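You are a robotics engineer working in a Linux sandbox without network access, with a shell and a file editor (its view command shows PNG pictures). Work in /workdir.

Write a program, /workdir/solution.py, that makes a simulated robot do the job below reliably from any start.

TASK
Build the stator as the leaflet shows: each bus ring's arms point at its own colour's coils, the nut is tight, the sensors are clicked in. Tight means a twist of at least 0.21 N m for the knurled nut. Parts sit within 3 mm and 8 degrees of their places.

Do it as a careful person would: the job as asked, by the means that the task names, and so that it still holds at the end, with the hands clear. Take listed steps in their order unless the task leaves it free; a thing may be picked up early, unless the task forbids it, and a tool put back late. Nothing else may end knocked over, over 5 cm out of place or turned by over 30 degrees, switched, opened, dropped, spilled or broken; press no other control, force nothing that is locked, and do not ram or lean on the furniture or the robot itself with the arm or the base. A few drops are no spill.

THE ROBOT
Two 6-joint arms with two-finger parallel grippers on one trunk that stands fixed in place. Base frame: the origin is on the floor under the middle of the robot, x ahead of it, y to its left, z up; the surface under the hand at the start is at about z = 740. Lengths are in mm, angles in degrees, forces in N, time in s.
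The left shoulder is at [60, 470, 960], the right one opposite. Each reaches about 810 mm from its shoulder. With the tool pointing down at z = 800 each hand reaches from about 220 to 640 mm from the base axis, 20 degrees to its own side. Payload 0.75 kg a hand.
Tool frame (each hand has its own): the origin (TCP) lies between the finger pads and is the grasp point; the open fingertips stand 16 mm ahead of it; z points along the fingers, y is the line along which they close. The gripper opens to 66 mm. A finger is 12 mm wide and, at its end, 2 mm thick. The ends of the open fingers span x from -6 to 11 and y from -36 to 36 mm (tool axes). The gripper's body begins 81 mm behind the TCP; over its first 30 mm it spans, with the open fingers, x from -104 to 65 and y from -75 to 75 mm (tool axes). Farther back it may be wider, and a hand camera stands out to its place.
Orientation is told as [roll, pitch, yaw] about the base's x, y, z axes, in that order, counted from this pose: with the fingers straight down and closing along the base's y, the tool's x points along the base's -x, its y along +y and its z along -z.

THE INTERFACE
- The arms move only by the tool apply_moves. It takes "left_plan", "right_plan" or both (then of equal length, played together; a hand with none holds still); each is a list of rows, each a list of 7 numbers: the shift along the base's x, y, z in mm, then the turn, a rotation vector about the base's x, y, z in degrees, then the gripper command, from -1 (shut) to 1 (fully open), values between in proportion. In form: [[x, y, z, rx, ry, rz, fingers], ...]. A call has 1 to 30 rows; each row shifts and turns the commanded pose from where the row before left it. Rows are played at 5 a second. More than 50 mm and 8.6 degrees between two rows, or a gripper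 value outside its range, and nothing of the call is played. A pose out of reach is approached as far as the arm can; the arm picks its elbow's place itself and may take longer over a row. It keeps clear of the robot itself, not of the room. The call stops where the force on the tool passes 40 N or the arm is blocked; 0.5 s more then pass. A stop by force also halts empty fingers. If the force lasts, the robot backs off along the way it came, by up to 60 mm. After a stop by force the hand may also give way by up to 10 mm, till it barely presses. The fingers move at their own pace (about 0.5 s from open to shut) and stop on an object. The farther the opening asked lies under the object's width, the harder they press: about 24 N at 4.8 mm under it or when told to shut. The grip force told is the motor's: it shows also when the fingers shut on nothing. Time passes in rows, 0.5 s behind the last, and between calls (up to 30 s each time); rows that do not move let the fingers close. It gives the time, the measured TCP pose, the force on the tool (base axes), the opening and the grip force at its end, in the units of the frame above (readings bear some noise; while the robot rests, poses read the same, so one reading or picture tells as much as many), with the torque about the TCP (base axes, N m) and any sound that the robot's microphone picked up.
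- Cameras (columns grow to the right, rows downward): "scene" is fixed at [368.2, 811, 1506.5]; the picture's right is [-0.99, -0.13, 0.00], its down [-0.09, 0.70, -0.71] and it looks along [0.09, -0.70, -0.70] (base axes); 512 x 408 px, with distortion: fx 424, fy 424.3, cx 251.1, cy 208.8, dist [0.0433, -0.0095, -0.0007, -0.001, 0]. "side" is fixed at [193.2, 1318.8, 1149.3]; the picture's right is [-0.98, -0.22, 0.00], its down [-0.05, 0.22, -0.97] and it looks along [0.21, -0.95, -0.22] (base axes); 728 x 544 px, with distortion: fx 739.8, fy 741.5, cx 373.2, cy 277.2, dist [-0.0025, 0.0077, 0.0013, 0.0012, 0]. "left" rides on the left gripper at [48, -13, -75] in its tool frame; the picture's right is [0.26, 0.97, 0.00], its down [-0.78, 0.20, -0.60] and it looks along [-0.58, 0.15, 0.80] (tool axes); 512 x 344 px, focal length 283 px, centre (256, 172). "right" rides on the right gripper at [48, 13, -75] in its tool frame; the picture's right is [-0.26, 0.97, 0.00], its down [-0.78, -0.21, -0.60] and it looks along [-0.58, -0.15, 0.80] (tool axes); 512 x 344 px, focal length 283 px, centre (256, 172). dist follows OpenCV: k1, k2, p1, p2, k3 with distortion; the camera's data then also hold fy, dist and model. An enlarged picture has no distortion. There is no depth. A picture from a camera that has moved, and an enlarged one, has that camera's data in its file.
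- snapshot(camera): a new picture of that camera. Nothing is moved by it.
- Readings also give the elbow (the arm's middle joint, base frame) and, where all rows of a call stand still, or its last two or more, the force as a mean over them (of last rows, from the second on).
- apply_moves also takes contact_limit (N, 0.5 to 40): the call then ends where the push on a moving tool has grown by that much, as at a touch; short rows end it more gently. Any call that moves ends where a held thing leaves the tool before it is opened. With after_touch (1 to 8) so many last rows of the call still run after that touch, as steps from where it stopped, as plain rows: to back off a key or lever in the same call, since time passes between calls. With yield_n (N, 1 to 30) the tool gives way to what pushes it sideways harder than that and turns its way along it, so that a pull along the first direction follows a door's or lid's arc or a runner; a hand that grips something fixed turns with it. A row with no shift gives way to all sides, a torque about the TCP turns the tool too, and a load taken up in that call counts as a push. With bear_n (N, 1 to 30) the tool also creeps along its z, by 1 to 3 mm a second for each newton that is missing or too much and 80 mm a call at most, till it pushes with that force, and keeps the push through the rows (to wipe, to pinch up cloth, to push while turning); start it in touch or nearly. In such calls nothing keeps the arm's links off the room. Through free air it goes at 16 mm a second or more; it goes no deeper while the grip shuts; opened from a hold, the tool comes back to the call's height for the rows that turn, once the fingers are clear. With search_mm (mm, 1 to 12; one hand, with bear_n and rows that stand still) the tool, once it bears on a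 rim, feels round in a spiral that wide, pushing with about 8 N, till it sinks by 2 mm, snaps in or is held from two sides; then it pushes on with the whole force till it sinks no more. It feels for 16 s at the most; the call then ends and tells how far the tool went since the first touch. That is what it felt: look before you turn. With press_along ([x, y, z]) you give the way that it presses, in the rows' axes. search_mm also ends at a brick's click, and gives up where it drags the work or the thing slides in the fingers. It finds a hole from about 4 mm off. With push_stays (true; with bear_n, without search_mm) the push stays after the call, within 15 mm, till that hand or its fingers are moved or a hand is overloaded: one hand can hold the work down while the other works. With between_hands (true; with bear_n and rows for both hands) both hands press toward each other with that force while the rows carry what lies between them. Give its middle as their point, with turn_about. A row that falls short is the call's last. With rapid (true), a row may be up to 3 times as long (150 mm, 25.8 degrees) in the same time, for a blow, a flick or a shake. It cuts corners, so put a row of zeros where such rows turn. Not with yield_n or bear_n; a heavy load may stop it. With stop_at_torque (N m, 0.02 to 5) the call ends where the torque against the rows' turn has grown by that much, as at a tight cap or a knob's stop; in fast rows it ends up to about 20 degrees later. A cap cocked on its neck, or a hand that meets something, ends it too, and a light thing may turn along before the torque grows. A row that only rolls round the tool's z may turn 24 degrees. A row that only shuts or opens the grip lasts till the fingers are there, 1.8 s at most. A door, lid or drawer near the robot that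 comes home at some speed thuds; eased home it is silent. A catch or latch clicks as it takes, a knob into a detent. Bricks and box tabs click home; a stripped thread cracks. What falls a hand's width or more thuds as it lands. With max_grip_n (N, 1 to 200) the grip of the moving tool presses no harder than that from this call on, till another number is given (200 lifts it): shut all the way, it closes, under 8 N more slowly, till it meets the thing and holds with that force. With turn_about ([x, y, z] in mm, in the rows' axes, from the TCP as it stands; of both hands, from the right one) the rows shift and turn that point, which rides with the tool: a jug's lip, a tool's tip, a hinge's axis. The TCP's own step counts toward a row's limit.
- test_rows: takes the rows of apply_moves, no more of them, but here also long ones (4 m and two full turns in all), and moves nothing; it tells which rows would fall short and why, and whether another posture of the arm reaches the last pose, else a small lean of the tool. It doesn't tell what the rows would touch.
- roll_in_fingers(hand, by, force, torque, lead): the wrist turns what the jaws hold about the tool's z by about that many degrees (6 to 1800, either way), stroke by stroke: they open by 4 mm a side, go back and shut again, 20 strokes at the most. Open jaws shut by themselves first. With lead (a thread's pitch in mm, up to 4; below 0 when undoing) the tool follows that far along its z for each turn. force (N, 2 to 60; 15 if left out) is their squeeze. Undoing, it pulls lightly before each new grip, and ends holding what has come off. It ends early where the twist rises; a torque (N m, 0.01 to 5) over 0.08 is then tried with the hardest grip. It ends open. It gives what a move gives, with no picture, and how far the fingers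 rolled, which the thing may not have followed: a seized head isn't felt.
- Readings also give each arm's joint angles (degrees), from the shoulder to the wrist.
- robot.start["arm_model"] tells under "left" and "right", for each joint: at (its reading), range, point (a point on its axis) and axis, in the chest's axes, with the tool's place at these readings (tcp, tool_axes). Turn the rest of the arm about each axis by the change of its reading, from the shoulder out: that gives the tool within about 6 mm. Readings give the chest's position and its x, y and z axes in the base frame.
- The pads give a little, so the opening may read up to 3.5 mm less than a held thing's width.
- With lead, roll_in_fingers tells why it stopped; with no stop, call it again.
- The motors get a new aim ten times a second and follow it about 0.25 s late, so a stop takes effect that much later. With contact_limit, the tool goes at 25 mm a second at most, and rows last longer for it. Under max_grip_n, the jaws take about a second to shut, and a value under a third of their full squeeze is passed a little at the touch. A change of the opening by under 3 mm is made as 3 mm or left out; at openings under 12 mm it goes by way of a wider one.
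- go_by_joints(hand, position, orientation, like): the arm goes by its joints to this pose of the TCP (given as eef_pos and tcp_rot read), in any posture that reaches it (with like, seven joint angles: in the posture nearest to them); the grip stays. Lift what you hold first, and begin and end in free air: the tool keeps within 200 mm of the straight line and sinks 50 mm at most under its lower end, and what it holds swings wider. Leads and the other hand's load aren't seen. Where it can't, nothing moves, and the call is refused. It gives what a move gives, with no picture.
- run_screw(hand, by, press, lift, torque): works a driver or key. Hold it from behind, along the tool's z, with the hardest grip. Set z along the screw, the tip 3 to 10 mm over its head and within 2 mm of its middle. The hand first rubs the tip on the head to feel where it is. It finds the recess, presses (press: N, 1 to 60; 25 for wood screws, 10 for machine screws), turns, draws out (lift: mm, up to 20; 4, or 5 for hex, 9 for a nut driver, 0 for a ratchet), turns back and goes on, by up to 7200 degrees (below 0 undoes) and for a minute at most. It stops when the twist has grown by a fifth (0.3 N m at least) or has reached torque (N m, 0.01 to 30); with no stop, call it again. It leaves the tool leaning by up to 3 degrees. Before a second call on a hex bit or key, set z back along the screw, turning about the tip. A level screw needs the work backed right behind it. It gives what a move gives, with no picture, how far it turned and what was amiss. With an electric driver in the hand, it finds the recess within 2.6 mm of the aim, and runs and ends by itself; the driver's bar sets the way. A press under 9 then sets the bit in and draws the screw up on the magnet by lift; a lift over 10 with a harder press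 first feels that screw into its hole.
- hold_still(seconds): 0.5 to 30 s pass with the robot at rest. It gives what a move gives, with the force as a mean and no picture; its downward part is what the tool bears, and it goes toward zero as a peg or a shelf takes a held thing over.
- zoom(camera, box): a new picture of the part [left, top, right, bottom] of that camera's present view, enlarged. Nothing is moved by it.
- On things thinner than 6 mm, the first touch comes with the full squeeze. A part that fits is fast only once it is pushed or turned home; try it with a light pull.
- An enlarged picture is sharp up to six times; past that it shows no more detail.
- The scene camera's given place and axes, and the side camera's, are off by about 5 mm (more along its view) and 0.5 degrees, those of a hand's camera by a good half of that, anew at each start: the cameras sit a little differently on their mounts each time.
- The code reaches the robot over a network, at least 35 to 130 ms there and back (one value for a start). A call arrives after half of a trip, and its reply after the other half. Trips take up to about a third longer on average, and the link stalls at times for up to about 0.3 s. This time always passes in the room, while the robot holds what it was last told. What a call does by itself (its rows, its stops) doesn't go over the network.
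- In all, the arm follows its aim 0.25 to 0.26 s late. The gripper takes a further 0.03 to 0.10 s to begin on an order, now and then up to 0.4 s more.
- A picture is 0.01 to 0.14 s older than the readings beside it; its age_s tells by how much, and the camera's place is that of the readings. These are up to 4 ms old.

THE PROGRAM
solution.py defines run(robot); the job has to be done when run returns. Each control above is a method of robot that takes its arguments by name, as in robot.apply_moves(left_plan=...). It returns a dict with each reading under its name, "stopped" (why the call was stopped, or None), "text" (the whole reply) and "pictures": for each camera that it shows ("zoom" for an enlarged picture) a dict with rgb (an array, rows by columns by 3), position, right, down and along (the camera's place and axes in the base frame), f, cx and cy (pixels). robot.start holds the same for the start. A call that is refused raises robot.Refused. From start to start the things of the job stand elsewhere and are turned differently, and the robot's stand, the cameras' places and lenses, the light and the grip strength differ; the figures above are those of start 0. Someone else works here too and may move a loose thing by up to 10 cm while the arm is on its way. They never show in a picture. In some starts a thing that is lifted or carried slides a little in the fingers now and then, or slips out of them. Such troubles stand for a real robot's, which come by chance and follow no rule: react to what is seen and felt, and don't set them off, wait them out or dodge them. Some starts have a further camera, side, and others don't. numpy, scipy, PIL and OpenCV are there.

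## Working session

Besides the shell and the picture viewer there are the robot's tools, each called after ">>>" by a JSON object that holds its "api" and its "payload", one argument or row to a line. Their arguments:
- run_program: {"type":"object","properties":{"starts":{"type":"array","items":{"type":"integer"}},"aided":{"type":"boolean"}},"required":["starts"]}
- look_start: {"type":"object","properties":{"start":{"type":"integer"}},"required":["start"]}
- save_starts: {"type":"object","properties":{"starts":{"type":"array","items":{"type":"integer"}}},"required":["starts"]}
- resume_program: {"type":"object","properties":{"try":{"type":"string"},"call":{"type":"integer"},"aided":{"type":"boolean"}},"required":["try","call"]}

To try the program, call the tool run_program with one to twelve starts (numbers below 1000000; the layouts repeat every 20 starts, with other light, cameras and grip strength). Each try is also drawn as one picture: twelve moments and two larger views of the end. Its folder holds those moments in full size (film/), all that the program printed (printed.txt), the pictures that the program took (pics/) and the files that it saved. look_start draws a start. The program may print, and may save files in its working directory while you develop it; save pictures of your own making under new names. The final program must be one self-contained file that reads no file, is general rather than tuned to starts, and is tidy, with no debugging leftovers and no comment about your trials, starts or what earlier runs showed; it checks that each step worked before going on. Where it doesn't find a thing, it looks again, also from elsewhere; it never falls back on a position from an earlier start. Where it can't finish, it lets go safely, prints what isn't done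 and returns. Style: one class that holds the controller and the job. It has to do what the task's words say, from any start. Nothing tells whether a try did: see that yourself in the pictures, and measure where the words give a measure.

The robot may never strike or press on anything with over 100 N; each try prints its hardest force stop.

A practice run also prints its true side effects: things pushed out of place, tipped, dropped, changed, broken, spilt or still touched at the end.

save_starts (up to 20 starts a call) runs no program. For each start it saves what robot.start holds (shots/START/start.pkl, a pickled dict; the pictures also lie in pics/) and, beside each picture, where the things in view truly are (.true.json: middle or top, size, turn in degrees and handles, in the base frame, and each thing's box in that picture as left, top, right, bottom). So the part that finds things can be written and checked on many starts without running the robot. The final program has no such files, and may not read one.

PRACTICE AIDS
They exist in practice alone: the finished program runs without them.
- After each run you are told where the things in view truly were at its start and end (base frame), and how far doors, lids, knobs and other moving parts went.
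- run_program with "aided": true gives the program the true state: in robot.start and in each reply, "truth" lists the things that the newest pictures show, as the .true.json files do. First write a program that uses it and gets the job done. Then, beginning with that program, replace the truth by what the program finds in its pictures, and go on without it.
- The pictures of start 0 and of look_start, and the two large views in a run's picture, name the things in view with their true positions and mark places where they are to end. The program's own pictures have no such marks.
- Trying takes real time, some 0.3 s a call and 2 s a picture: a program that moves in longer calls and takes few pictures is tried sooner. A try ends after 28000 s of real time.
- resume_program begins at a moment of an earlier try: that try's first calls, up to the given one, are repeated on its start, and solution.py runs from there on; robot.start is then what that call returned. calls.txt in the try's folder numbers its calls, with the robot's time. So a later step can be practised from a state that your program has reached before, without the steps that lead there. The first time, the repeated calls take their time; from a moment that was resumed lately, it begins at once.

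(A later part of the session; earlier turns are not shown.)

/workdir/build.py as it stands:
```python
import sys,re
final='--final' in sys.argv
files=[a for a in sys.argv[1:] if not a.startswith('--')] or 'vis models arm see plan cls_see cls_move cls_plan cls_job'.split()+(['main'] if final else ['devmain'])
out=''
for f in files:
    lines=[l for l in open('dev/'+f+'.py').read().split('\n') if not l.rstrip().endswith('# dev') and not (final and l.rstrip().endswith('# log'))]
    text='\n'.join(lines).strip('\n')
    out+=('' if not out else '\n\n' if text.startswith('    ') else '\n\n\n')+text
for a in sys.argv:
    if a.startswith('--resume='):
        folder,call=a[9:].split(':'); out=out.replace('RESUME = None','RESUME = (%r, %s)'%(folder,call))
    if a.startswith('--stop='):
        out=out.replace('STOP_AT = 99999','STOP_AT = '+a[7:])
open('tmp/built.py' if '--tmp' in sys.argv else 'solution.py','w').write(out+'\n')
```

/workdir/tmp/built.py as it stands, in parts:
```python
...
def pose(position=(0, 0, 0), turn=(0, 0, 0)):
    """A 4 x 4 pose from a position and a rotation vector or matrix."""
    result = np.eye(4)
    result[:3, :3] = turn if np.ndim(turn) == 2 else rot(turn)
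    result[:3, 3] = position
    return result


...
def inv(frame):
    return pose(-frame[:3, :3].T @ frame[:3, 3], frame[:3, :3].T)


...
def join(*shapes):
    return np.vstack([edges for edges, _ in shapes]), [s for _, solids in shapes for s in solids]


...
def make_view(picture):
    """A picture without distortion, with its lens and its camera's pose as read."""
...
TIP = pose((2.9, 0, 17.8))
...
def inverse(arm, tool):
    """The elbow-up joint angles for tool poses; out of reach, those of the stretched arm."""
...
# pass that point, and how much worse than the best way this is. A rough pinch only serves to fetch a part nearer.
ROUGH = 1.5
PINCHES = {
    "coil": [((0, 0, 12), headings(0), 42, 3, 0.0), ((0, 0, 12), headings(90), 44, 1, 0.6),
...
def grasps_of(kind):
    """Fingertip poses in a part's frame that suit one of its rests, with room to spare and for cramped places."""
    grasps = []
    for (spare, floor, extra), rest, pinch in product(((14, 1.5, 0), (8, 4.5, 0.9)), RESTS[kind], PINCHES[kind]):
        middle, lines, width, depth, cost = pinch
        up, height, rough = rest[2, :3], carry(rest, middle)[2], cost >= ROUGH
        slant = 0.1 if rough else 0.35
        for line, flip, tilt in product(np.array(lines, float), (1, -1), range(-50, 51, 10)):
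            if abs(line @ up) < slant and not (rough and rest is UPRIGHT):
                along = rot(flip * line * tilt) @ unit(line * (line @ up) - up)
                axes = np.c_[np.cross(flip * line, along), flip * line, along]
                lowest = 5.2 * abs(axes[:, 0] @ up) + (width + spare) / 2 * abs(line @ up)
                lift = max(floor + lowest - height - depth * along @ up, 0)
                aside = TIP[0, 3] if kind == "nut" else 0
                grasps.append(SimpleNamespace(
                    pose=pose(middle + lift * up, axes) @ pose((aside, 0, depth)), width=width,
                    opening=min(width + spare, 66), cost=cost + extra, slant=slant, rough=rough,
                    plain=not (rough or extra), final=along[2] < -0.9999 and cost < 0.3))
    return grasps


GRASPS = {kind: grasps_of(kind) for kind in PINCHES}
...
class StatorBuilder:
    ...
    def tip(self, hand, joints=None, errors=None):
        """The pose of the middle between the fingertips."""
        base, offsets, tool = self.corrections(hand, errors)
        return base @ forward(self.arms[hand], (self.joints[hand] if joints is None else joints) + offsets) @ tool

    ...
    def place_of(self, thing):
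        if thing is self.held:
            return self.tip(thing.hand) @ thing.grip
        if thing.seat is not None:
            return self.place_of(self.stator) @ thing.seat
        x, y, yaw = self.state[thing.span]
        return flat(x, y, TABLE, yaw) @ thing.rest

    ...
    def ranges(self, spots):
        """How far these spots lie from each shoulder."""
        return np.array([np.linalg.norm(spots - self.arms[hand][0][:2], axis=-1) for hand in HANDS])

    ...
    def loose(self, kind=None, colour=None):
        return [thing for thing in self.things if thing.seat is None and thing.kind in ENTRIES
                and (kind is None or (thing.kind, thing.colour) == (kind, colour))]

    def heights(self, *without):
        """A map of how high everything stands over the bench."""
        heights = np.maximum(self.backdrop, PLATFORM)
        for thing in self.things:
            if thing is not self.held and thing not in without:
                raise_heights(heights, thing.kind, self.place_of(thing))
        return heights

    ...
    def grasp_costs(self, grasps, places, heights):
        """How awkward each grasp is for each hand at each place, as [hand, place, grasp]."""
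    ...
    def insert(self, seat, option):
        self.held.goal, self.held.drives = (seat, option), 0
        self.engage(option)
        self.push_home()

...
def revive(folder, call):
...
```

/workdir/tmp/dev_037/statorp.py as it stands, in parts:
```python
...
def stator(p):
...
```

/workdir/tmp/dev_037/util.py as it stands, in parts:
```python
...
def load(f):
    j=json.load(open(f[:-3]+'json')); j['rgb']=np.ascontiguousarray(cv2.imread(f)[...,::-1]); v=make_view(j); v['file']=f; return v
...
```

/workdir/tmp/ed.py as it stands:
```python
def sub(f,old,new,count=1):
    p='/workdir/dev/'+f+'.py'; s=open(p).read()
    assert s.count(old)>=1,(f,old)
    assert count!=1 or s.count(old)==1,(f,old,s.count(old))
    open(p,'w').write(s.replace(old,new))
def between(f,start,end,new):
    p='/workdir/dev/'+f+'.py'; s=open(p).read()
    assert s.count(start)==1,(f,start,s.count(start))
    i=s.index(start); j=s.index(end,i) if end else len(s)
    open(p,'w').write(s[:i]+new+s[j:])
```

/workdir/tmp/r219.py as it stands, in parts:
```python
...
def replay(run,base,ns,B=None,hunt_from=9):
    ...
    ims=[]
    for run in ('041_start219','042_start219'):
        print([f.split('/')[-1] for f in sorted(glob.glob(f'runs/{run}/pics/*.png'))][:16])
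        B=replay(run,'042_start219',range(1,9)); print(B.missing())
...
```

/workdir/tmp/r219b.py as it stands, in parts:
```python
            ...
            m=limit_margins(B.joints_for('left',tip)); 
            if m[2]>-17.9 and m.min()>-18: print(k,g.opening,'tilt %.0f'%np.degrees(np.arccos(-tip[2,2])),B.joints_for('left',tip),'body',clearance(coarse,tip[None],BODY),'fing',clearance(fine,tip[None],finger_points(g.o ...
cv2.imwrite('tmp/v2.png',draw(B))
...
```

View /workdir/tmp/v.png

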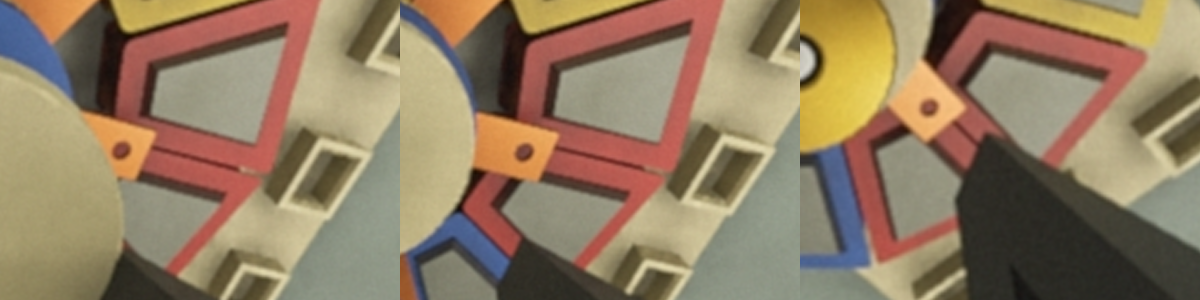

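```bash
cd /workdir/tmp && cp built.py built_old.py && cat > e57.py <<'EOF'
from ed import *
sub('plan','''    """Fingertip poses in a part's frame that suit one of its rests, with room to spare and for cramped places."""
''','''    """Fingertip poses in a part's frame that suit one of its rests, with room to spare and for cramped places.

    Slanted tips that the bench keeps high reach a little farther, so that they don't squeeze the part away."""
''')
sub('plan','product(np.array(lines, float), (1, -1), range(-50, 51, 10)):','product(np.array(lines, float), (1, -1), TILTS):')
sub('plan','''                aside = TIP[0, 3] if kind == "nut" else 0
''','''                ahead, aside = along - up * (along @ up), TIP[0, 3] if kind == "nut" else 0
''')
sub('plan','pose=pose(middle + lift * up, axes)','pose=pose(middle + lift * (up + 0.6 * ahead), axes)')
sub('plan','plain=not (rough or extra), final','plain=not (rough or extra or tilt % 10), final')
sub('plan','''ROUGH = 1.5
''','''ROUGH, TILTS = 1.5, (*range(-50, 51, 10), -45, -35, 35, 45)
''')
EOF
python3 e57.py && cd .. && python3 build.py --tmp && cat > tmp/far.py <<'EOF'
import sys,importlib,pickle,io,contextlib,time,re
sys.path.insert(0,'/workdir/tmp')
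import numpy as np
for modname in ('built_old','built'):
    M=importlib.import_module(modname)
    text=open('/workdir/runs/042_start219/out.txt').read()
    call=int(re.findall(r'call (\d+)',text[:text.index('HOP washer')])[-1])
    B=M.revive('042_start219',call); B.reply={'clock':0}
    w=B.loose('washer',None)[0]; w.failures=0.0; G=M.GRASPS['washer']; print(modname,len(G),{k:len(v) for k,v in M.GRASPS.items()})
    for sx,sy in ((436,154),(462,201),(480,215)):
        B.state[B.stator.span[:2]]=sx,sy; row=[]
        for r in (680,690,695,700,705,710,715,720,725):
            cells=[]
            for yaw in (0,10,20):
                B.state[w.span]=[60+r*np.cos(np.radians(-29)),470+r*np.sin(np.radians(-29)),yaw]
                c=B.grasp_costs(G,B.place_of(w)[None],B.heights(w))[0,0]; k=np.argmin(c)
                cells.append('%.0f%s'%(np.degrees(np.arccos(-G[k].pose[2,2])),'c' if G[k].opening<60 else '') if np.isfinite(c[k]) else '-')
            row.append('%d:%s'%(r,'/'.join(cells)))
        print('  ',(sx,sy),*row)
EOF
python3 tmp/far.py
```

```text
built_old 308 {'coil': 352, 'ring': 220, 'washer': 308, 'nut': 572, 'sensor': 880}
   (436, 154) 680:30/30/40 690:40/40/40 695:40/40/40 700:40/40/40 705:40/40/40 710:40/40/40 715:-/50c/50 720:-/-/- 725:-/-/-
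   (462, 201) 680:30/30/30 690:30c/40/40 695:40/40/40 700:40/40/40 705:40/40/40 710:40/40/40 715:-/-/50c 720:-/-/- 725:-/-/-
   (480, 215) 680:30/30/30 690:30c/-/- 695:40c/40c/- 700:40c/40c/40c 705:40/40/40c 710:40/40/40 715:-/-/- 720:-/-/- 725:-/-/-
built 420 {'coil': 480, 'ring': 300, 'washer': 420, 'nut': 780, 'sensor': 1200}
   (436, 154) 680:30/35/35 690:35/35/40 695:35/40/40 700:40/40/40 705:40/40/40 710:40/45/45 715:45c/45/45 720:45/-/- 725:-/-/-
   (462, 201) 680:30/30/35 690:35/35/40 695:35/40/40 700:40/40/45 705:40/40/40 710:40/45/45 715:45c/45/45 720:45/-/- 725:-/-/-
   (480, 215) 680:30/30/30 690:35/35/35c 695:35/35/35 700:35/40c/40c 705:40/40/45c 710:40/40/45 715:45c/45/45 720:45/-/- 725:-/-/-
```

```bash
cd /workdir && cat > tmp/r219c.py <<'EOF'
from r219 import *
run='041_start219'
files=sorted((f for f in glob.glob(f'runs/{run}/pics/*.png') if not f.split('/')[-1].startswith('000')),key=lambda f:int(f.split('/')[-1].split('_')[0]))
idx={int(f.split('/')[-1].split('_')[0]):k+1 for k,f in enumerate(files)}
B=replay(run,'042_start219',range(1,11))
print('backdrop max',B.backdrop.max(), [(t.kind,t.colour,B.place_of(t)[:2,3].round().tolist()) for t in B.things if t.kind in('washer','nut')])
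B.things=[t for t in B.things if t.kind in('washer','nut','sensor','holder')]; B.stator=None
for n in (553,546,548,553,555,562,568):
    B=replay(run,None,[idx[n]],B,hunt_from=999)
    f=files[idx[n]-1]; j=json.load(open(f[:-3]+'json')); j['rgb']=np.zeros((344,512,3),np.uint8); v=make_view(j); q=inverse(B.arms['left'],v['pose']@inv(B.told['left'])); tip=B.tip('left',q)
    print(n,'tip',tip[:3,3],'tilt %.0f'%np.degrees(np.arccos(-tip[2,2])),q,[(B.place_of(t)[:2,3].round().tolist(),round(t.match,2),B.ranges(B.place_of(t)[:2,3])[0].round()) for t in B.loose('washer',None)], B.place_of(B.stator)[:2,3] if B.stator else None)
print(B.state[:18])
EOF
python3 tmp/r219c.py
```

```text
backdrop max 0.0 [('washer', None, [666.0, 134.0]), ('nut', None, [692.0, -219.0])]
553 tip [423.3 260.7 938.8] tilt 18 [-32.8  39.8  60.1   4.5  99.2  -2.4] [([666.0, 134.0], 0.91, np.float64(693.0))] [471.6 207.8]
546 tip [470.7 208.9 837.1] tilt 0 [-35.3  45.1  69.1   4.7  66.8  18.4] [([666.0, 134.0], 0.91, np.float64(694.0))] [471.8 207.6]
548 tip [653.5 162.8 794.8] tilt 30 [-24.5  72.3  31.1 -16.9  55.5  44.5] [([666.0, 134.0], 0.82, np.float64(693.0))] [471.7 207.6]
553 tip [423.6 260.7 938.8] tilt 18 [-32.8  39.8  60.1   4.5  99.2  -2.4] [([666.0, 134.0], 0.91, np.float64(693.0))] [471.6 207.7]
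555 tip [639.7 138.3 782.3] tilt 40 [-36.8  64.2  54.8  37.6  27.5 -49.3] [([666.0, 134.0], 0.81, np.float64(693.0))] [471.6 207.7]
562 tip [423.3 262.1 941.6] tilt 18 [-32.9  39.3  60.3   5.   99.5  -3.4] [] [471.5 207.6]
568 tip [656.9 120.  783. ] tilt 44 [-40.8  72.4  40.1  49.2  39.9 -68.7] [] [471.5 207.6]
[ 2.2  0.  -0.5 -4.7 -0.9  1.7  0.8  6.7 -0.8 -0.4  0.2  0.  -0.  -0.2 -0.  -0.2  0.2  0.2]
```

```bash
cd /workdir && python3 build.py
```

```text
(no output)
```

>>> {"api": "run_program", "payload": {
  "starts": [239,259,279,225,229,233,237,238]
}}

```text
start 239: the program ran to its end; ended at 1321 s after 753 calls; force stops 0; side effects: none; picture: runs/043_start239/film.png
truly, at the start (base frame, mm): stator back iron middle [480.0, 90.0, 789.0], turned -90.0 degrees; red coil middle [440.0, 225.0, 752.0], turned -81.0 degrees; red coil middle [554.0, -72.0, 752.0], turned -158.0 degrees; yellow coil middle [308.0, 200.0, 752.0], turned -81.0 degrees; yellow coil middle [349.0, -219.0, 752.0], turned -150.0 degrees; blue coil middle [452.0, 468.0, 752.0], turned 40.0 degrees; blue coil middle [355.0, -310.0, 752.0], turned -131.0 degrees; red coil middle [446.0, 389.0, 752.0], turned -85.0 degrees; red coil middle [387.0, -129.0, 752.0], turned -11.0 degrees; yellow coil middle [434.0, 309.0, 752.0], turned 156.0 degrees; yellow coil middle [307.0, -4.0, 752.0], turned 120.0 degrees; blue coil middle [356.0, 375.0, 752.0], turned 126.0 degrees; blue coil middle [473.0, -121.0, 752.0], turned -102.0 degrees; red bus ring middle [652.0, 360.0, 744.0], turned 102.0 degrees; yellow bus ring middle [551.0, 526.0, 744.0], turned -17.0 degrees; blue bus ring middle [544.0, 280.0, 744.0], turned 91.0 degrees
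truly, at the end (base frame, mm): stator back iron middle [418.0, 154.0, 789.0], turned -85.0 degrees; red coil middle [498.0, 145.0, 766.0], turned -100.0 degrees; red coil middle [495.0, 177.0, 766.0], turned -70.0 degrees; yellow coil middle [424.0, 93.0, 766.0], turned 170.0 degrees; yellow coil middle [477.0, 205.0, 766.0], turned -40.0 degrees; blue coil middle [484.0, 115.0, 766.0], turned -130.0 degrees; blue coil middle [387.0, 196.0, 766.0], turned 50.0 degrees; red coil middle [373.0, 167.0, 766.0], turned 80.0 degrees; red coil middle [376.0, 134.0, 766.0], turned 110.0 degrees; yellow coil middle [395.0, 107.0, 766.0], turned 140.0 degrees; yellow coil middle [446.0, 218.0, 766.0], turned -10.0 degrees; blue coil middle [457.0, 96.0, 766.0], turned -160.0 degrees; blue coil middle [414.0, 215.0, 766.0], turned 20.0 degrees; red bus ring middle [436.0, 156.0, 787.0], turned -87.0 degrees; yellow bus ring middle [436.0, 156.0, 796.0], turned 152.0 degrees; blue bus ring middle [436.0, 156.0, 805.0], turned 31.0 degrees
The stator is built.
END seated 20 pics 112 cpu 294

start 259: the program ran to its end; ended at 1276 s after 815 calls; force stops 0; side effects: none; picture: runs/043_start259/film.png
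truly, at the start (base frame, mm): stator back iron middle [480.0, 90.0, 789.0], turned -90.0 degrees; red coil middle [440.0, 225.0, 752.0], turned -81.0 degrees; red coil middle [554.0, -72.0, 752.0], turned -158.0 degrees; yellow coil middle [308.0, 200.0, 752.0], turned -81.0 degrees; yellow coil middle [349.0, -219.0, 752.0], turned -150.0 degrees; blue coil middle [452.0, 468.0, 752.0], turned 40.0 degrees; blue coil middle [355.0, -310.0, 752.0], turned -131.0 degrees; red coil middle [446.0, 389.0, 752.0], turned -85.0 degrees; red coil middle [387.0, -129.0, 752.0], turned -11.0 degrees; yellow coil middle [434.0, 309.0, 752.0], turned 156.0 degrees; yellow coil middle [307.0, -4.0, 752.0], turned 120.0 degrees; blue coil middle [356.0, 375.0, 752.0], turned 126.0 degrees; blue coil middle [473.0, -121.0, 752.0], turned -102.0 degrees; red bus ring middle [652.0, 360.0, 744.0], turned 102.0 degrees; yellow bus ring middle [551.0, 526.0, 744.0], turned -17.0 degrees; blue bus ring middle [544.0, 280.0, 744.0], turned 91.0 degrees
truly, at the end (base frame, mm): stator back iron middle [412.0, 158.0, 789.0], turned -85.0 degrees; red coil middle [493.0, 148.0, 766.0], turned -100.0 degrees; red coil middle [490.0, 181.0, 766.0], turned -70.0 degrees; yellow coil middle [419.0, 97.0, 766.0], turned 170.0 degrees; yellow coil middle [471.0, 207.0, 766.0], turned -41.0 degrees; blue coil middle [478.0, 118.0, 766.0], turned -130.0 degrees; blue coil middle [382.0, 201.0, 766.0], turned 50.0 degrees; red coil middle [368.0, 171.0, 766.0], turned 80.0 degrees; red coil middle [370.0, 138.0, 766.0], turned 110.0 degrees; yellow coil middle [389.0, 112.0, 766.0], turned 140.0 degrees; yellow coil middle [442.0, 221.0, 766.0], turned -10.0 degrees; blue coil middle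 [452.0, 100.0, 766.0], turned -160.0 degrees; blue coil middle [409.0, 219.0, 766.0], turned 20.0 degrees; red bus ring middle [430.0, 159.0, 787.0], turned -84.0 degrees; yellow bus ring middle [430.0, 159.0, 796.0], turned 152.0 degrees; blue bus ring middle [430.0, 159.0, 805.0], turned 31.0 degrees
 145.7   TROUBLE stopped in row 5 (left hand): the held thing left the tool; the commanded pose is now the mea
The stator is built.
END seated 20 pics 114 cpu 252

start 279: the program ran to its end; ended at 1246 s after 733 calls; force stops 0; side effects: none; picture: runs/043_start279/film.png
truly, at the start (base frame, mm): stator back iron middle [480.0, 90.0, 789.0], turned -90.0 degrees; red coil middle [440.0, 225.0, 752.0], turned -81.0 degrees; red coil middle [554.0, -72.0, 752.0], turned -158.0 degrees; yellow coil middle [308.0, 200.0, 752.0], turned -81.0 degrees; yellow coil middle [349.0, -219.0, 752.0], turned -150.0 degrees; blue coil middle [452.0, 468.0, 752.0], turned 40.0 degrees; blue coil middle [355.0, -310.0, 752.0], turned -131.0 degrees; red coil middle [446.0, 389.0, 752.0], turned -85.0 degrees; red coil middle [387.0, -129.0, 752.0], turned -11.0 degrees; yellow coil middle [434.0, 309.0, 752.0], turned 156.0 degrees; yellow coil middle [307.0, -4.0, 752.0], turned 120.0 degrees; blue coil middle [356.0, 375.0, 752.0], turned 126.0 degrees; blue coil middle [473.0, -121.0, 752.0], turned -102.0 degrees; red bus ring middle [652.0, 360.0, 744.0], turned 102.0 degrees; yellow bus ring middle [551.0, 526.0, 744.0], turned -17.0 degrees; blue bus ring middle [544.0, 280.0, 744.0], turned 91.0 degrees
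truly, at the end (base frame, mm): stator back iron middle [415.0, 156.0, 789.0], turned -85.0 degrees; red coil middle [495.0, 147.0, 766.0], turned -100.0 degrees; red coil middle [492.0, 180.0, 766.0], turned -70.0 degrees; yellow coil middle [421.0, 96.0, 766.0], turned 170.0 degrees; yellow coil middle [473.0, 206.0, 766.0], turned -40.0 degrees; blue coil middle [481.0, 117.0, 766.0], turned -130.0 degrees; blue coil middle [384.0, 198.0, 766.0], turned 50.0 degrees; red coil middle [370.0, 169.0, 766.0], turned 80.0 degrees; red coil middle [373.0, 136.0, 766.0], turned 110.0 degrees; yellow coil middle [392.0, 110.0, 766.0], turned 140.0 degrees; yellow coil middle [443.0, 220.0, 766.0], turned -10.0 degrees; blue coil middle [454.0, 98.0, 766.0], turned -160.0 degrees; blue coil middle [410.0, 217.0, 766.0], turned 20.0 degrees; red bus ring middle [433.0, 158.0, 787.0], turned -87.0 degrees; yellow bus ring middle [432.0, 158.0, 796.0], turned 152.0 degrees; blue bus ring middle [432.0, 158.0, 805.0], turned 31.0 degrees
The stator is built.
END seated 20 pics 113 cpu 268

start 225: the program ran to its end; ended at 1315 s after 778 calls; force stops 0; side effects: none; picture: runs/043_start225/film.png
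truly, at the start (base frame, mm): stator back iron middle [541.0, 117.0, 789.0], turned 94.0 degrees; red coil middle [462.0, 268.0, 752.0], turned -59.0 degrees; red coil middle [469.0, -117.0, 752.0], turned 132.0 degrees; yellow coil middle [364.0, 286.0, 752.0], turned -63.0 degrees; yellow coil middle [317.0, -154.0, 752.0], turned -167.0 degrees; blue coil middle [449.0, 592.0, 752.0], turned -132.0 degrees; blue coil middle [336.0, -228.0, 752.0], turned 35.0 degrees; red coil middle [362.0, 367.0, 752.0], turned -115.0 degrees; red coil middle [424.0, -200.0, 752.0], turned 39.0 degrees; yellow coil middle [435.0, 408.0, 752.0], turned -88.0 degrees; yellow coil middle [330.0, 67.0, 752.0], turned -97.0 degrees; blue coil middle [468.0, 518.0, 752.0], turned 71.0 degrees; blue coil middle [396.0, -45.0, 752.0], turned -80.0 degrees; red bus ring middle [597.0, 409.0, 744.0], turned -77.0 degrees; yellow bus ring middle [734.0, 513.0, 744.0], turned 32.0 degrees; blue bus ring middle [608.0, 309.0, 744.0], turned -88.0 degrees
truly, at the end (base frame, mm): stator back iron middle [395.0, 157.0, 789.0], turned 90.0 degrees; red coil middle [439.0, 141.0, 766.0], turned -105.0 degrees; red coil middle [315.0, 173.0, 766.0], turned 76.0 degrees; yellow coil middle [332.0, 112.0, 766.0], turned 136.0 degrees; yellow coil middle [361.0, 95.0, 766.0], turned 165.0 degrees; blue coil middle [332.0, 202.0, 766.0], turned 46.0 degrees; blue coil middle [422.0, 113.0, 766.0], turned -135.0 degrees; red coil middle [438.0, 174.0, 766.0], turned -75.0 degrees; red coil middle [316.0, 140.0, 766.0], turned 106.0 degrees; yellow coil middle [393.0, 219.0, 766.0], turned -15.0 degrees; yellow coil middle [421.0, 202.0, 766.0], turned -45.0 degrees; blue coil middle [360.0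, 219.0, 766.0], turned 16.0 degrees; blue coil middle [394.0, 96.0, 766.0], turned -165.0 degrees; red bus ring middle [377.0, 157.0, 787.0], turned -92.0 degrees; yellow bus ring middle [377.0, 157.0, 796.0], turned -33.0 degrees; blue bus ring middle [377.0, 157.0, 805.0], turned -153.0 degrees
The stator is built.
END seated 20 pics 114 cpu 282

start 229: the program ran to its end; ended at 1363 s after 806 calls; force stops 0; side effects: none; picture: runs/043_start229/film.png
truly, at the start (base frame, mm): stator back iron middle [511.0, 166.0, 789.0], turned -91.0 degrees; red coil middle [456.0, 305.0, 752.0], turned -71.0 degrees; red coil middle [449.0, -106.0, 752.0], turned 104.0 degrees; yellow coil middle [307.0, 273.0, 752.0], turned -100.0 degrees; yellow coil middle [317.0, -72.0, 752.0], turned -124.0 degrees; blue coil middle [536.0, 584.0, 752.0], turned 23.0 degrees; blue coil middle [340.0, -160.0, 752.0], turned 58.0 degrees; red coil middle [327.0, 367.0, 752.0], turned 174.0 degrees; red coil middle [487.0, -196.0, 752.0], turned -10.0 degrees; yellow coil middle [469.0, 433.0, 752.0], turned -97.0 degrees; yellow coil middle [393.0, -4.0, 752.0], turned -113.0 degrees; blue coil middle [400.0, 458.0, 752.0], turned 101.0 degrees; blue coil middle [533.0, -3.0, 752.0], turned 142.0 degrees; red bus ring middle [720.0, 348.0, 744.0], turned 67.0 degrees; yellow bus ring middle [584.0, 411.0, 744.0], turned -142.0 degrees; blue bus ring middle [568.0, 310.0, 744.0], turned -87.0 degrees
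truly, at the end (base frame, mm): stator back iron middle [420.0, 151.0, 789.0], turned -93.0 degrees; red coil middle [377.0, 170.0, 766.0], turned 72.0 degrees; red coil middle [498.0, 130.0, 766.0], turned -108.0 degrees; yellow coil middle [417.0, 90.0, 766.0], turned 162.0 degrees; yellow coil middle [458.0, 210.0, 766.0], turned -18.0 degrees; blue coil middle [479.0, 102.0, 766.0], turned -138.0 degrees; blue coil middle [396.0, 197.0, 766.0], turned 42.0 degrees; red coil middle [375.0, 137.0, 766.0], turned 102.0 degrees; red coil middle [500.0, 162.0, 766.0], turned -78.0 degrees; yellow coil middle [485.0, 192.0, 766.0], turned -48.0 degrees; yellow coil middle [390.0, 108.0, 766.0], turned 132.0 degrees; blue coil middle [451.0, 87.0, 766.0], turned -169.0 degrees; blue coil middle [425.0, 211.0, 766.0], turned 12.0 degrees; red bus ring middle [438.0, 150.0, 787.0], turned 85.0 degrees; yellow bus ring middle [438.0, 149.0, 796.0], turned 144.0 degrees; blue bus ring middle [438.0, 150.0, 805.0], turned -157.0 degrees
 453.1   TROUBLE stopped in row 20 (left hand): the held thing left the tool; the commanded pose is now the me
The stator is built.
END seated 20 pics 120 cpu 305

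start 233: the program ran to its end; ended at 1298 s after 690 calls; force stops 0; side effects: none; picture: runs/043_start233/film.png
truly, at the start (base frame, mm): stator back iron middle [465.0, 241.0, 789.0], turned -88.0 degrees; red coil middle [467.0, 380.0, 752.0], turned -167.0 degrees; red coil middle [502.0, 7.0, 752.0], turned -19.0 degrees; yellow coil middle [395.0, 387.0, 752.0], turned 0.0 degrees; yellow coil middle [418.0, 3.0, 752.0], turned -56.0 degrees; blue coil middle [448.0, 594.0, 752.0], turned 30.0 degrees; blue coil middle [313.0, 3.0, 752.0], turned 113.0 degrees; red coil middle [374.0, 461.0, 752.0], turned 144.0 degrees; red coil middle [487.0, -64.0, 752.0], turned -90.0 degrees; yellow coil middle [481.0, 474.0, 752.0], turned -159.0 degrees; yellow coil middle [339.0, 79.0, 752.0], turned -126.0 degrees; blue coil middle [325.0, 572.0, 752.0], turned 67.0 degrees; blue coil middle [460.0, 99.0, 752.0], turned -129.0 degrees; red bus ring middle [577.0, 509.0, 744.0], turned -39.0 degrees; yellow bus ring middle [586.0, 688.0, 744.0], turned 167.0 degrees; blue bus ring middle [585.0, 385.0, 744.0], turned -88.0 degrees
truly, at the end (base frame, mm): stator back iron middle [465.0, 241.0, 789.0], turned -88.0 degrees; red coil middle [421.0, 256.0, 766.0], turned 77.0 degrees; red coil middle [545.0, 226.0, 766.0], turned -103.0 degrees; yellow coil middle [497.0, 303.0, 766.0], turned -14.0 degrees; yellow coil middle [468.0, 180.0, 766.0], turned 167.0 degrees; blue coil middle [465.0, 302.0, 766.0], turned 17.0 degrees; blue coil middle [529.0, 198.0, 766.0], turned -133.0 degrees; red coil middle [421.0, 223.0, 766.0], turned 107.0 degrees; red coil middle [544.0, 259.0, 766.0], turned -73.0 degrees; yellow coil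 middle [439.0, 195.0, 766.0], turned 136.0 degrees; yellow coil middle [526.0, 287.0, 766.0], turned -43.0 degrees; blue coil middle [437.0, 285.0, 766.0], turned 46.0 degrees; blue coil middle [500.0, 180.0, 766.0], turned -163.0 degrees; red bus ring middle [482.0, 241.0, 787.0], turned 90.0 degrees; yellow bus ring middle [482.0, 241.0, 796.0], turned -31.0 degrees; blue bus ring middle [483.0, 241.0, 805.0], turned -152.0 degrees
 320.6   TROUBLE stopped in row 5 (left hand): the held thing left the tool; the commanded pose is now the mea
The stator is built.
END seated 20 pics 113 cpu 383

start 237: the program ran to its end; ended at 1276 s after 700 calls; force stops 0; side effects: none; picture: runs/043_start237/film.png
truly, at the start (base frame, mm): stator back iron middle [462.0, 235.0, 789.0], turned -93.0 degrees; red coil middle [443.0, 404.0, 752.0], turned -72.0 degrees; red coil middle [457.0, 0.0, 752.0], turned 76.0 degrees; yellow coil middle [301.0, 374.0, 752.0], turned 133.0 degrees; yellow coil middle [303.0, -4.0, 752.0], turned -79.0 degrees; blue coil middle [464.0, 671.0, 752.0], turned 146.0 degrees; blue coil middle [433.0, -170.0, 752.0], turned 56.0 degrees; red coil middle [324.0, 487.0, 752.0], turned -139.0 degrees; red coil middle [433.0, -71.0, 752.0], turned -116.0 degrees; yellow coil middle [474.0, 498.0, 752.0], turned 80.0 degrees; yellow coil middle [386.0, 62.0, 752.0], turned -109.0 degrees; blue coil middle [435.0, 565.0, 752.0], turned -6.0 degrees; blue coil middle [511.0, 69.0, 752.0], turned 106.0 degrees; red bus ring middle [584.0, 489.0, 744.0], turned 65.0 degrees; yellow bus ring middle [610.0, 623.0, 744.0], turned 134.0 degrees; blue bus ring middle [595.0, 385.0, 744.0], turned 93.0 degrees
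truly, at the end (base frame, mm): stator back iron middle [462.0, 235.0, 789.0], turned -93.0 degrees; red coil middle [419.0, 253.0, 766.0], turned 73.0 degrees; red coil middle [540.0, 215.0, 766.0], turned -108.0 degrees; yellow coil middle [433.0, 191.0, 766.0], turned 132.0 degrees; yellow coil middle [460.0, 174.0, 766.0], turned 162.0 degrees; blue coil middle [493.0, 172.0, 766.0], turned -168.0 degrees; blue coil middle [437.0, 281.0, 766.0], turned 42.0 degrees; red coil middle [417.0, 221.0, 766.0], turned 102.0 degrees; red coil middle [541.0, 248.0, 766.0], turned -78.0 degrees; yellow coil middle [499.0, 294.0, 766.0], turned -18.0 degrees; yellow coil middle [527.0, 276.0, 766.0], turned -48.0 degrees; blue coil middle [523.0, 187.0, 766.0], turned -138.0 degrees; blue coil middle [466.0, 296.0, 766.0], turned 12.0 degrees; red bus ring middle [480.0, 234.0, 787.0], turned 85.0 degrees; yellow bus ring middle [480.0, 234.0, 796.0], turned -36.0 degrees; blue bus ring middle [480.0, 234.0, 805.0], turned 23.0 degrees
The stator is built.
END seated 20 pics 108 cpu 315

start 238: the program ran to its end; ended at 1281 s after 748 calls; force stops 0; side effects: none; picture: runs/043_start238/film.png
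truly, at the start (base frame, mm): stator back iron middle [513.0, 238.0, 789.0], turned -91.0 degrees; red coil middle [447.0, 413.0, 752.0], turned 180.0 degrees; red coil middle [527.0, -4.0, 752.0], turned -165.0 degrees; yellow coil middle [300.0, 371.0, 752.0], turned 1.0 degrees; yellow coil middle [341.0, 4.0, 752.0], turned 93.0 degrees; blue coil middle [493.0, 615.0, 752.0], turned -134.0 degrees; blue coil middle [364.0, -123.0, 752.0], turned -132.0 degrees; red coil middle [336.0, 465.0, 752.0], turned -99.0 degrees; red coil middle [457.0, -81.0, 752.0], turned 44.0 degrees; yellow coil middle [412.0, 520.0, 752.0], turned 62.0 degrees; yellow coil middle [309.0, 132.0, 752.0], turned -61.0 degrees; blue coil middle [395.0, 623.0, 752.0], turned 8.0 degrees; blue coil middle [486.0, 77.0, 752.0], turned -58.0 degrees; red bus ring middle [693.0, 475.0, 744.0], turned -83.0 degrees; yellow bus ring middle [540.0, 521.0, 744.0], turned -114.0 degrees; blue bus ring middle [567.0, 409.0, 744.0], turned -115.0 degrees
truly, at the end (base frame, mm): stator back iron middle [483.0, 266.0, 789.0], turned -86.0 degrees; red coil middle [439.0, 280.0, 766.0], turned 80.0 degrees; red coil middle [563.0, 256.0, 766.0], turned -101.0 degrees; yellow coil middle [489.0, 205.0, 766.0], turned 169.0 degrees; yellow coil middle [514.0, 330.0, 766.0], turned -12.0 degrees; blue coil middle [522.0, 207.0, 766.0], turned -161.0 degrees; blue coil middle [454.0, 309.0, 766.0], turned 49.0 degrees; red coil middle [441.0, 247.0, 766.0], turned 109.0 degrees; red coil middle [561.0, 288.0, 766.0], turned -71.0 degrees; yellow coil middle [459.0, 220.0, 766.0], turned 139.0 degrees; yellow coil middle [543.0, 315.0, 766.0], turned -41.0 degrees; blue coil middle [549.0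, 226.0, 766.0], turned -131.0 degrees; blue coil middle [481.0, 328.0, 766.0], turned 19.0 degrees; red bus ring middle [501.0, 267.0, 787.0], turned 92.0 degrees; yellow bus ring middle [501.0, 267.0, 796.0], turned -29.0 degrees; blue bus ring middle [501.0, 267.0, 805.0], turned 30.0 degrees
The stator is built.
END seated 20 pics 110 cpu 337
```

```bash
cd /workdir && for d in runs/043_*; do grep -E "HOP (washer|[a-z]+ ring|nut)" $d/out.txt | grep -vE "tilt (0|10|20) " | sed -E 's/->.*//' | cut -c8-90 | sed "s|^|${d#runs/043_} |"; done | head -24; echo; grep -h "HOP" runs/043_*/out.txt | grep -oE "tilt [0-9]+" | sort | uniq -c | tr '\n' ';'; echo; grep -hcE "grip missed|did not get round|no way" runs/043_*/out.txt | tr '\n' ' '; python3 build.py --final --tmp && awk 'length>120' tmp/built.py; python3 tmp/lint.py; python3 build.py --final && grep -cE "self.note|# log|pickle" solution.py; md5sum solution.py
```

```text
start225 HOP yellow ring#16 [740. 495. 740.] left cost 1.97 grasp 128 52 66 tilt 30 
start225 HOP washer#5 [595. -98. 740.] right cost 1.57 grasp 122 48 62 tilt 30 
start229 HOP red ring#16 [725. 345. 740.] left cost 1.55 grasp 8 52 66 tilt 30 
start229 HOP nut#4 [ 630. -115.  740.] right cost 1.62 grasp 122 32 46 tilt 30 
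start237 HOP nut#5 [552.   7. 740.] right cost 1.48 grasp 122 32 46 tilt 30 
start238 HOP nut#4 [612.  42. 740.] left cost 2.01 grasp 61 32 46 tilt 40 
start239 HOP washer#10 [665. 132. 740.] left cost 2.08 grasp 91 48 62 tilt 40 
start239 HOP nut#17 [ 690. -221.  740.] right cost 1.72 grasp 92 32 46 tilt 30 
start259 HOP washer#10 [665. 132. 740.] left cost 1.99 grasp 72 48 62 tilt 35 
start259 HOP nut#18 [ 691. -221.  740.] right cost 1.72 grasp 92 32 46 tilt 30 
start279 HOP washer#11 [665. 132. 740.] left cost 2.01 grasp 72 48 62 tilt 35 
start279 HOP nut#18 [ 692. -221.  740.] right cost 1.71 grasp 92 32 46 tilt 30 

    205 tilt 0;      8 tilt 10;      1 tilt 11;      1 tilt 12;      2 tilt 2;     13 tilt 20;      1 tilt 23;     22 tilt 30;      6 tilt 35;      1 tilt 38;      4 tilt 40;     13 tilt 45;
0 0 0 0 0 0 0 0 unused top ['run']
unused methods ['__init__']
attrs never read set()
unused local chart {'votes'}
no docstring ['__init__', 'place_of', 'add_thing', 'check_stator']
0
ae9003b030bed56999de32884285cba4  solution.py
```

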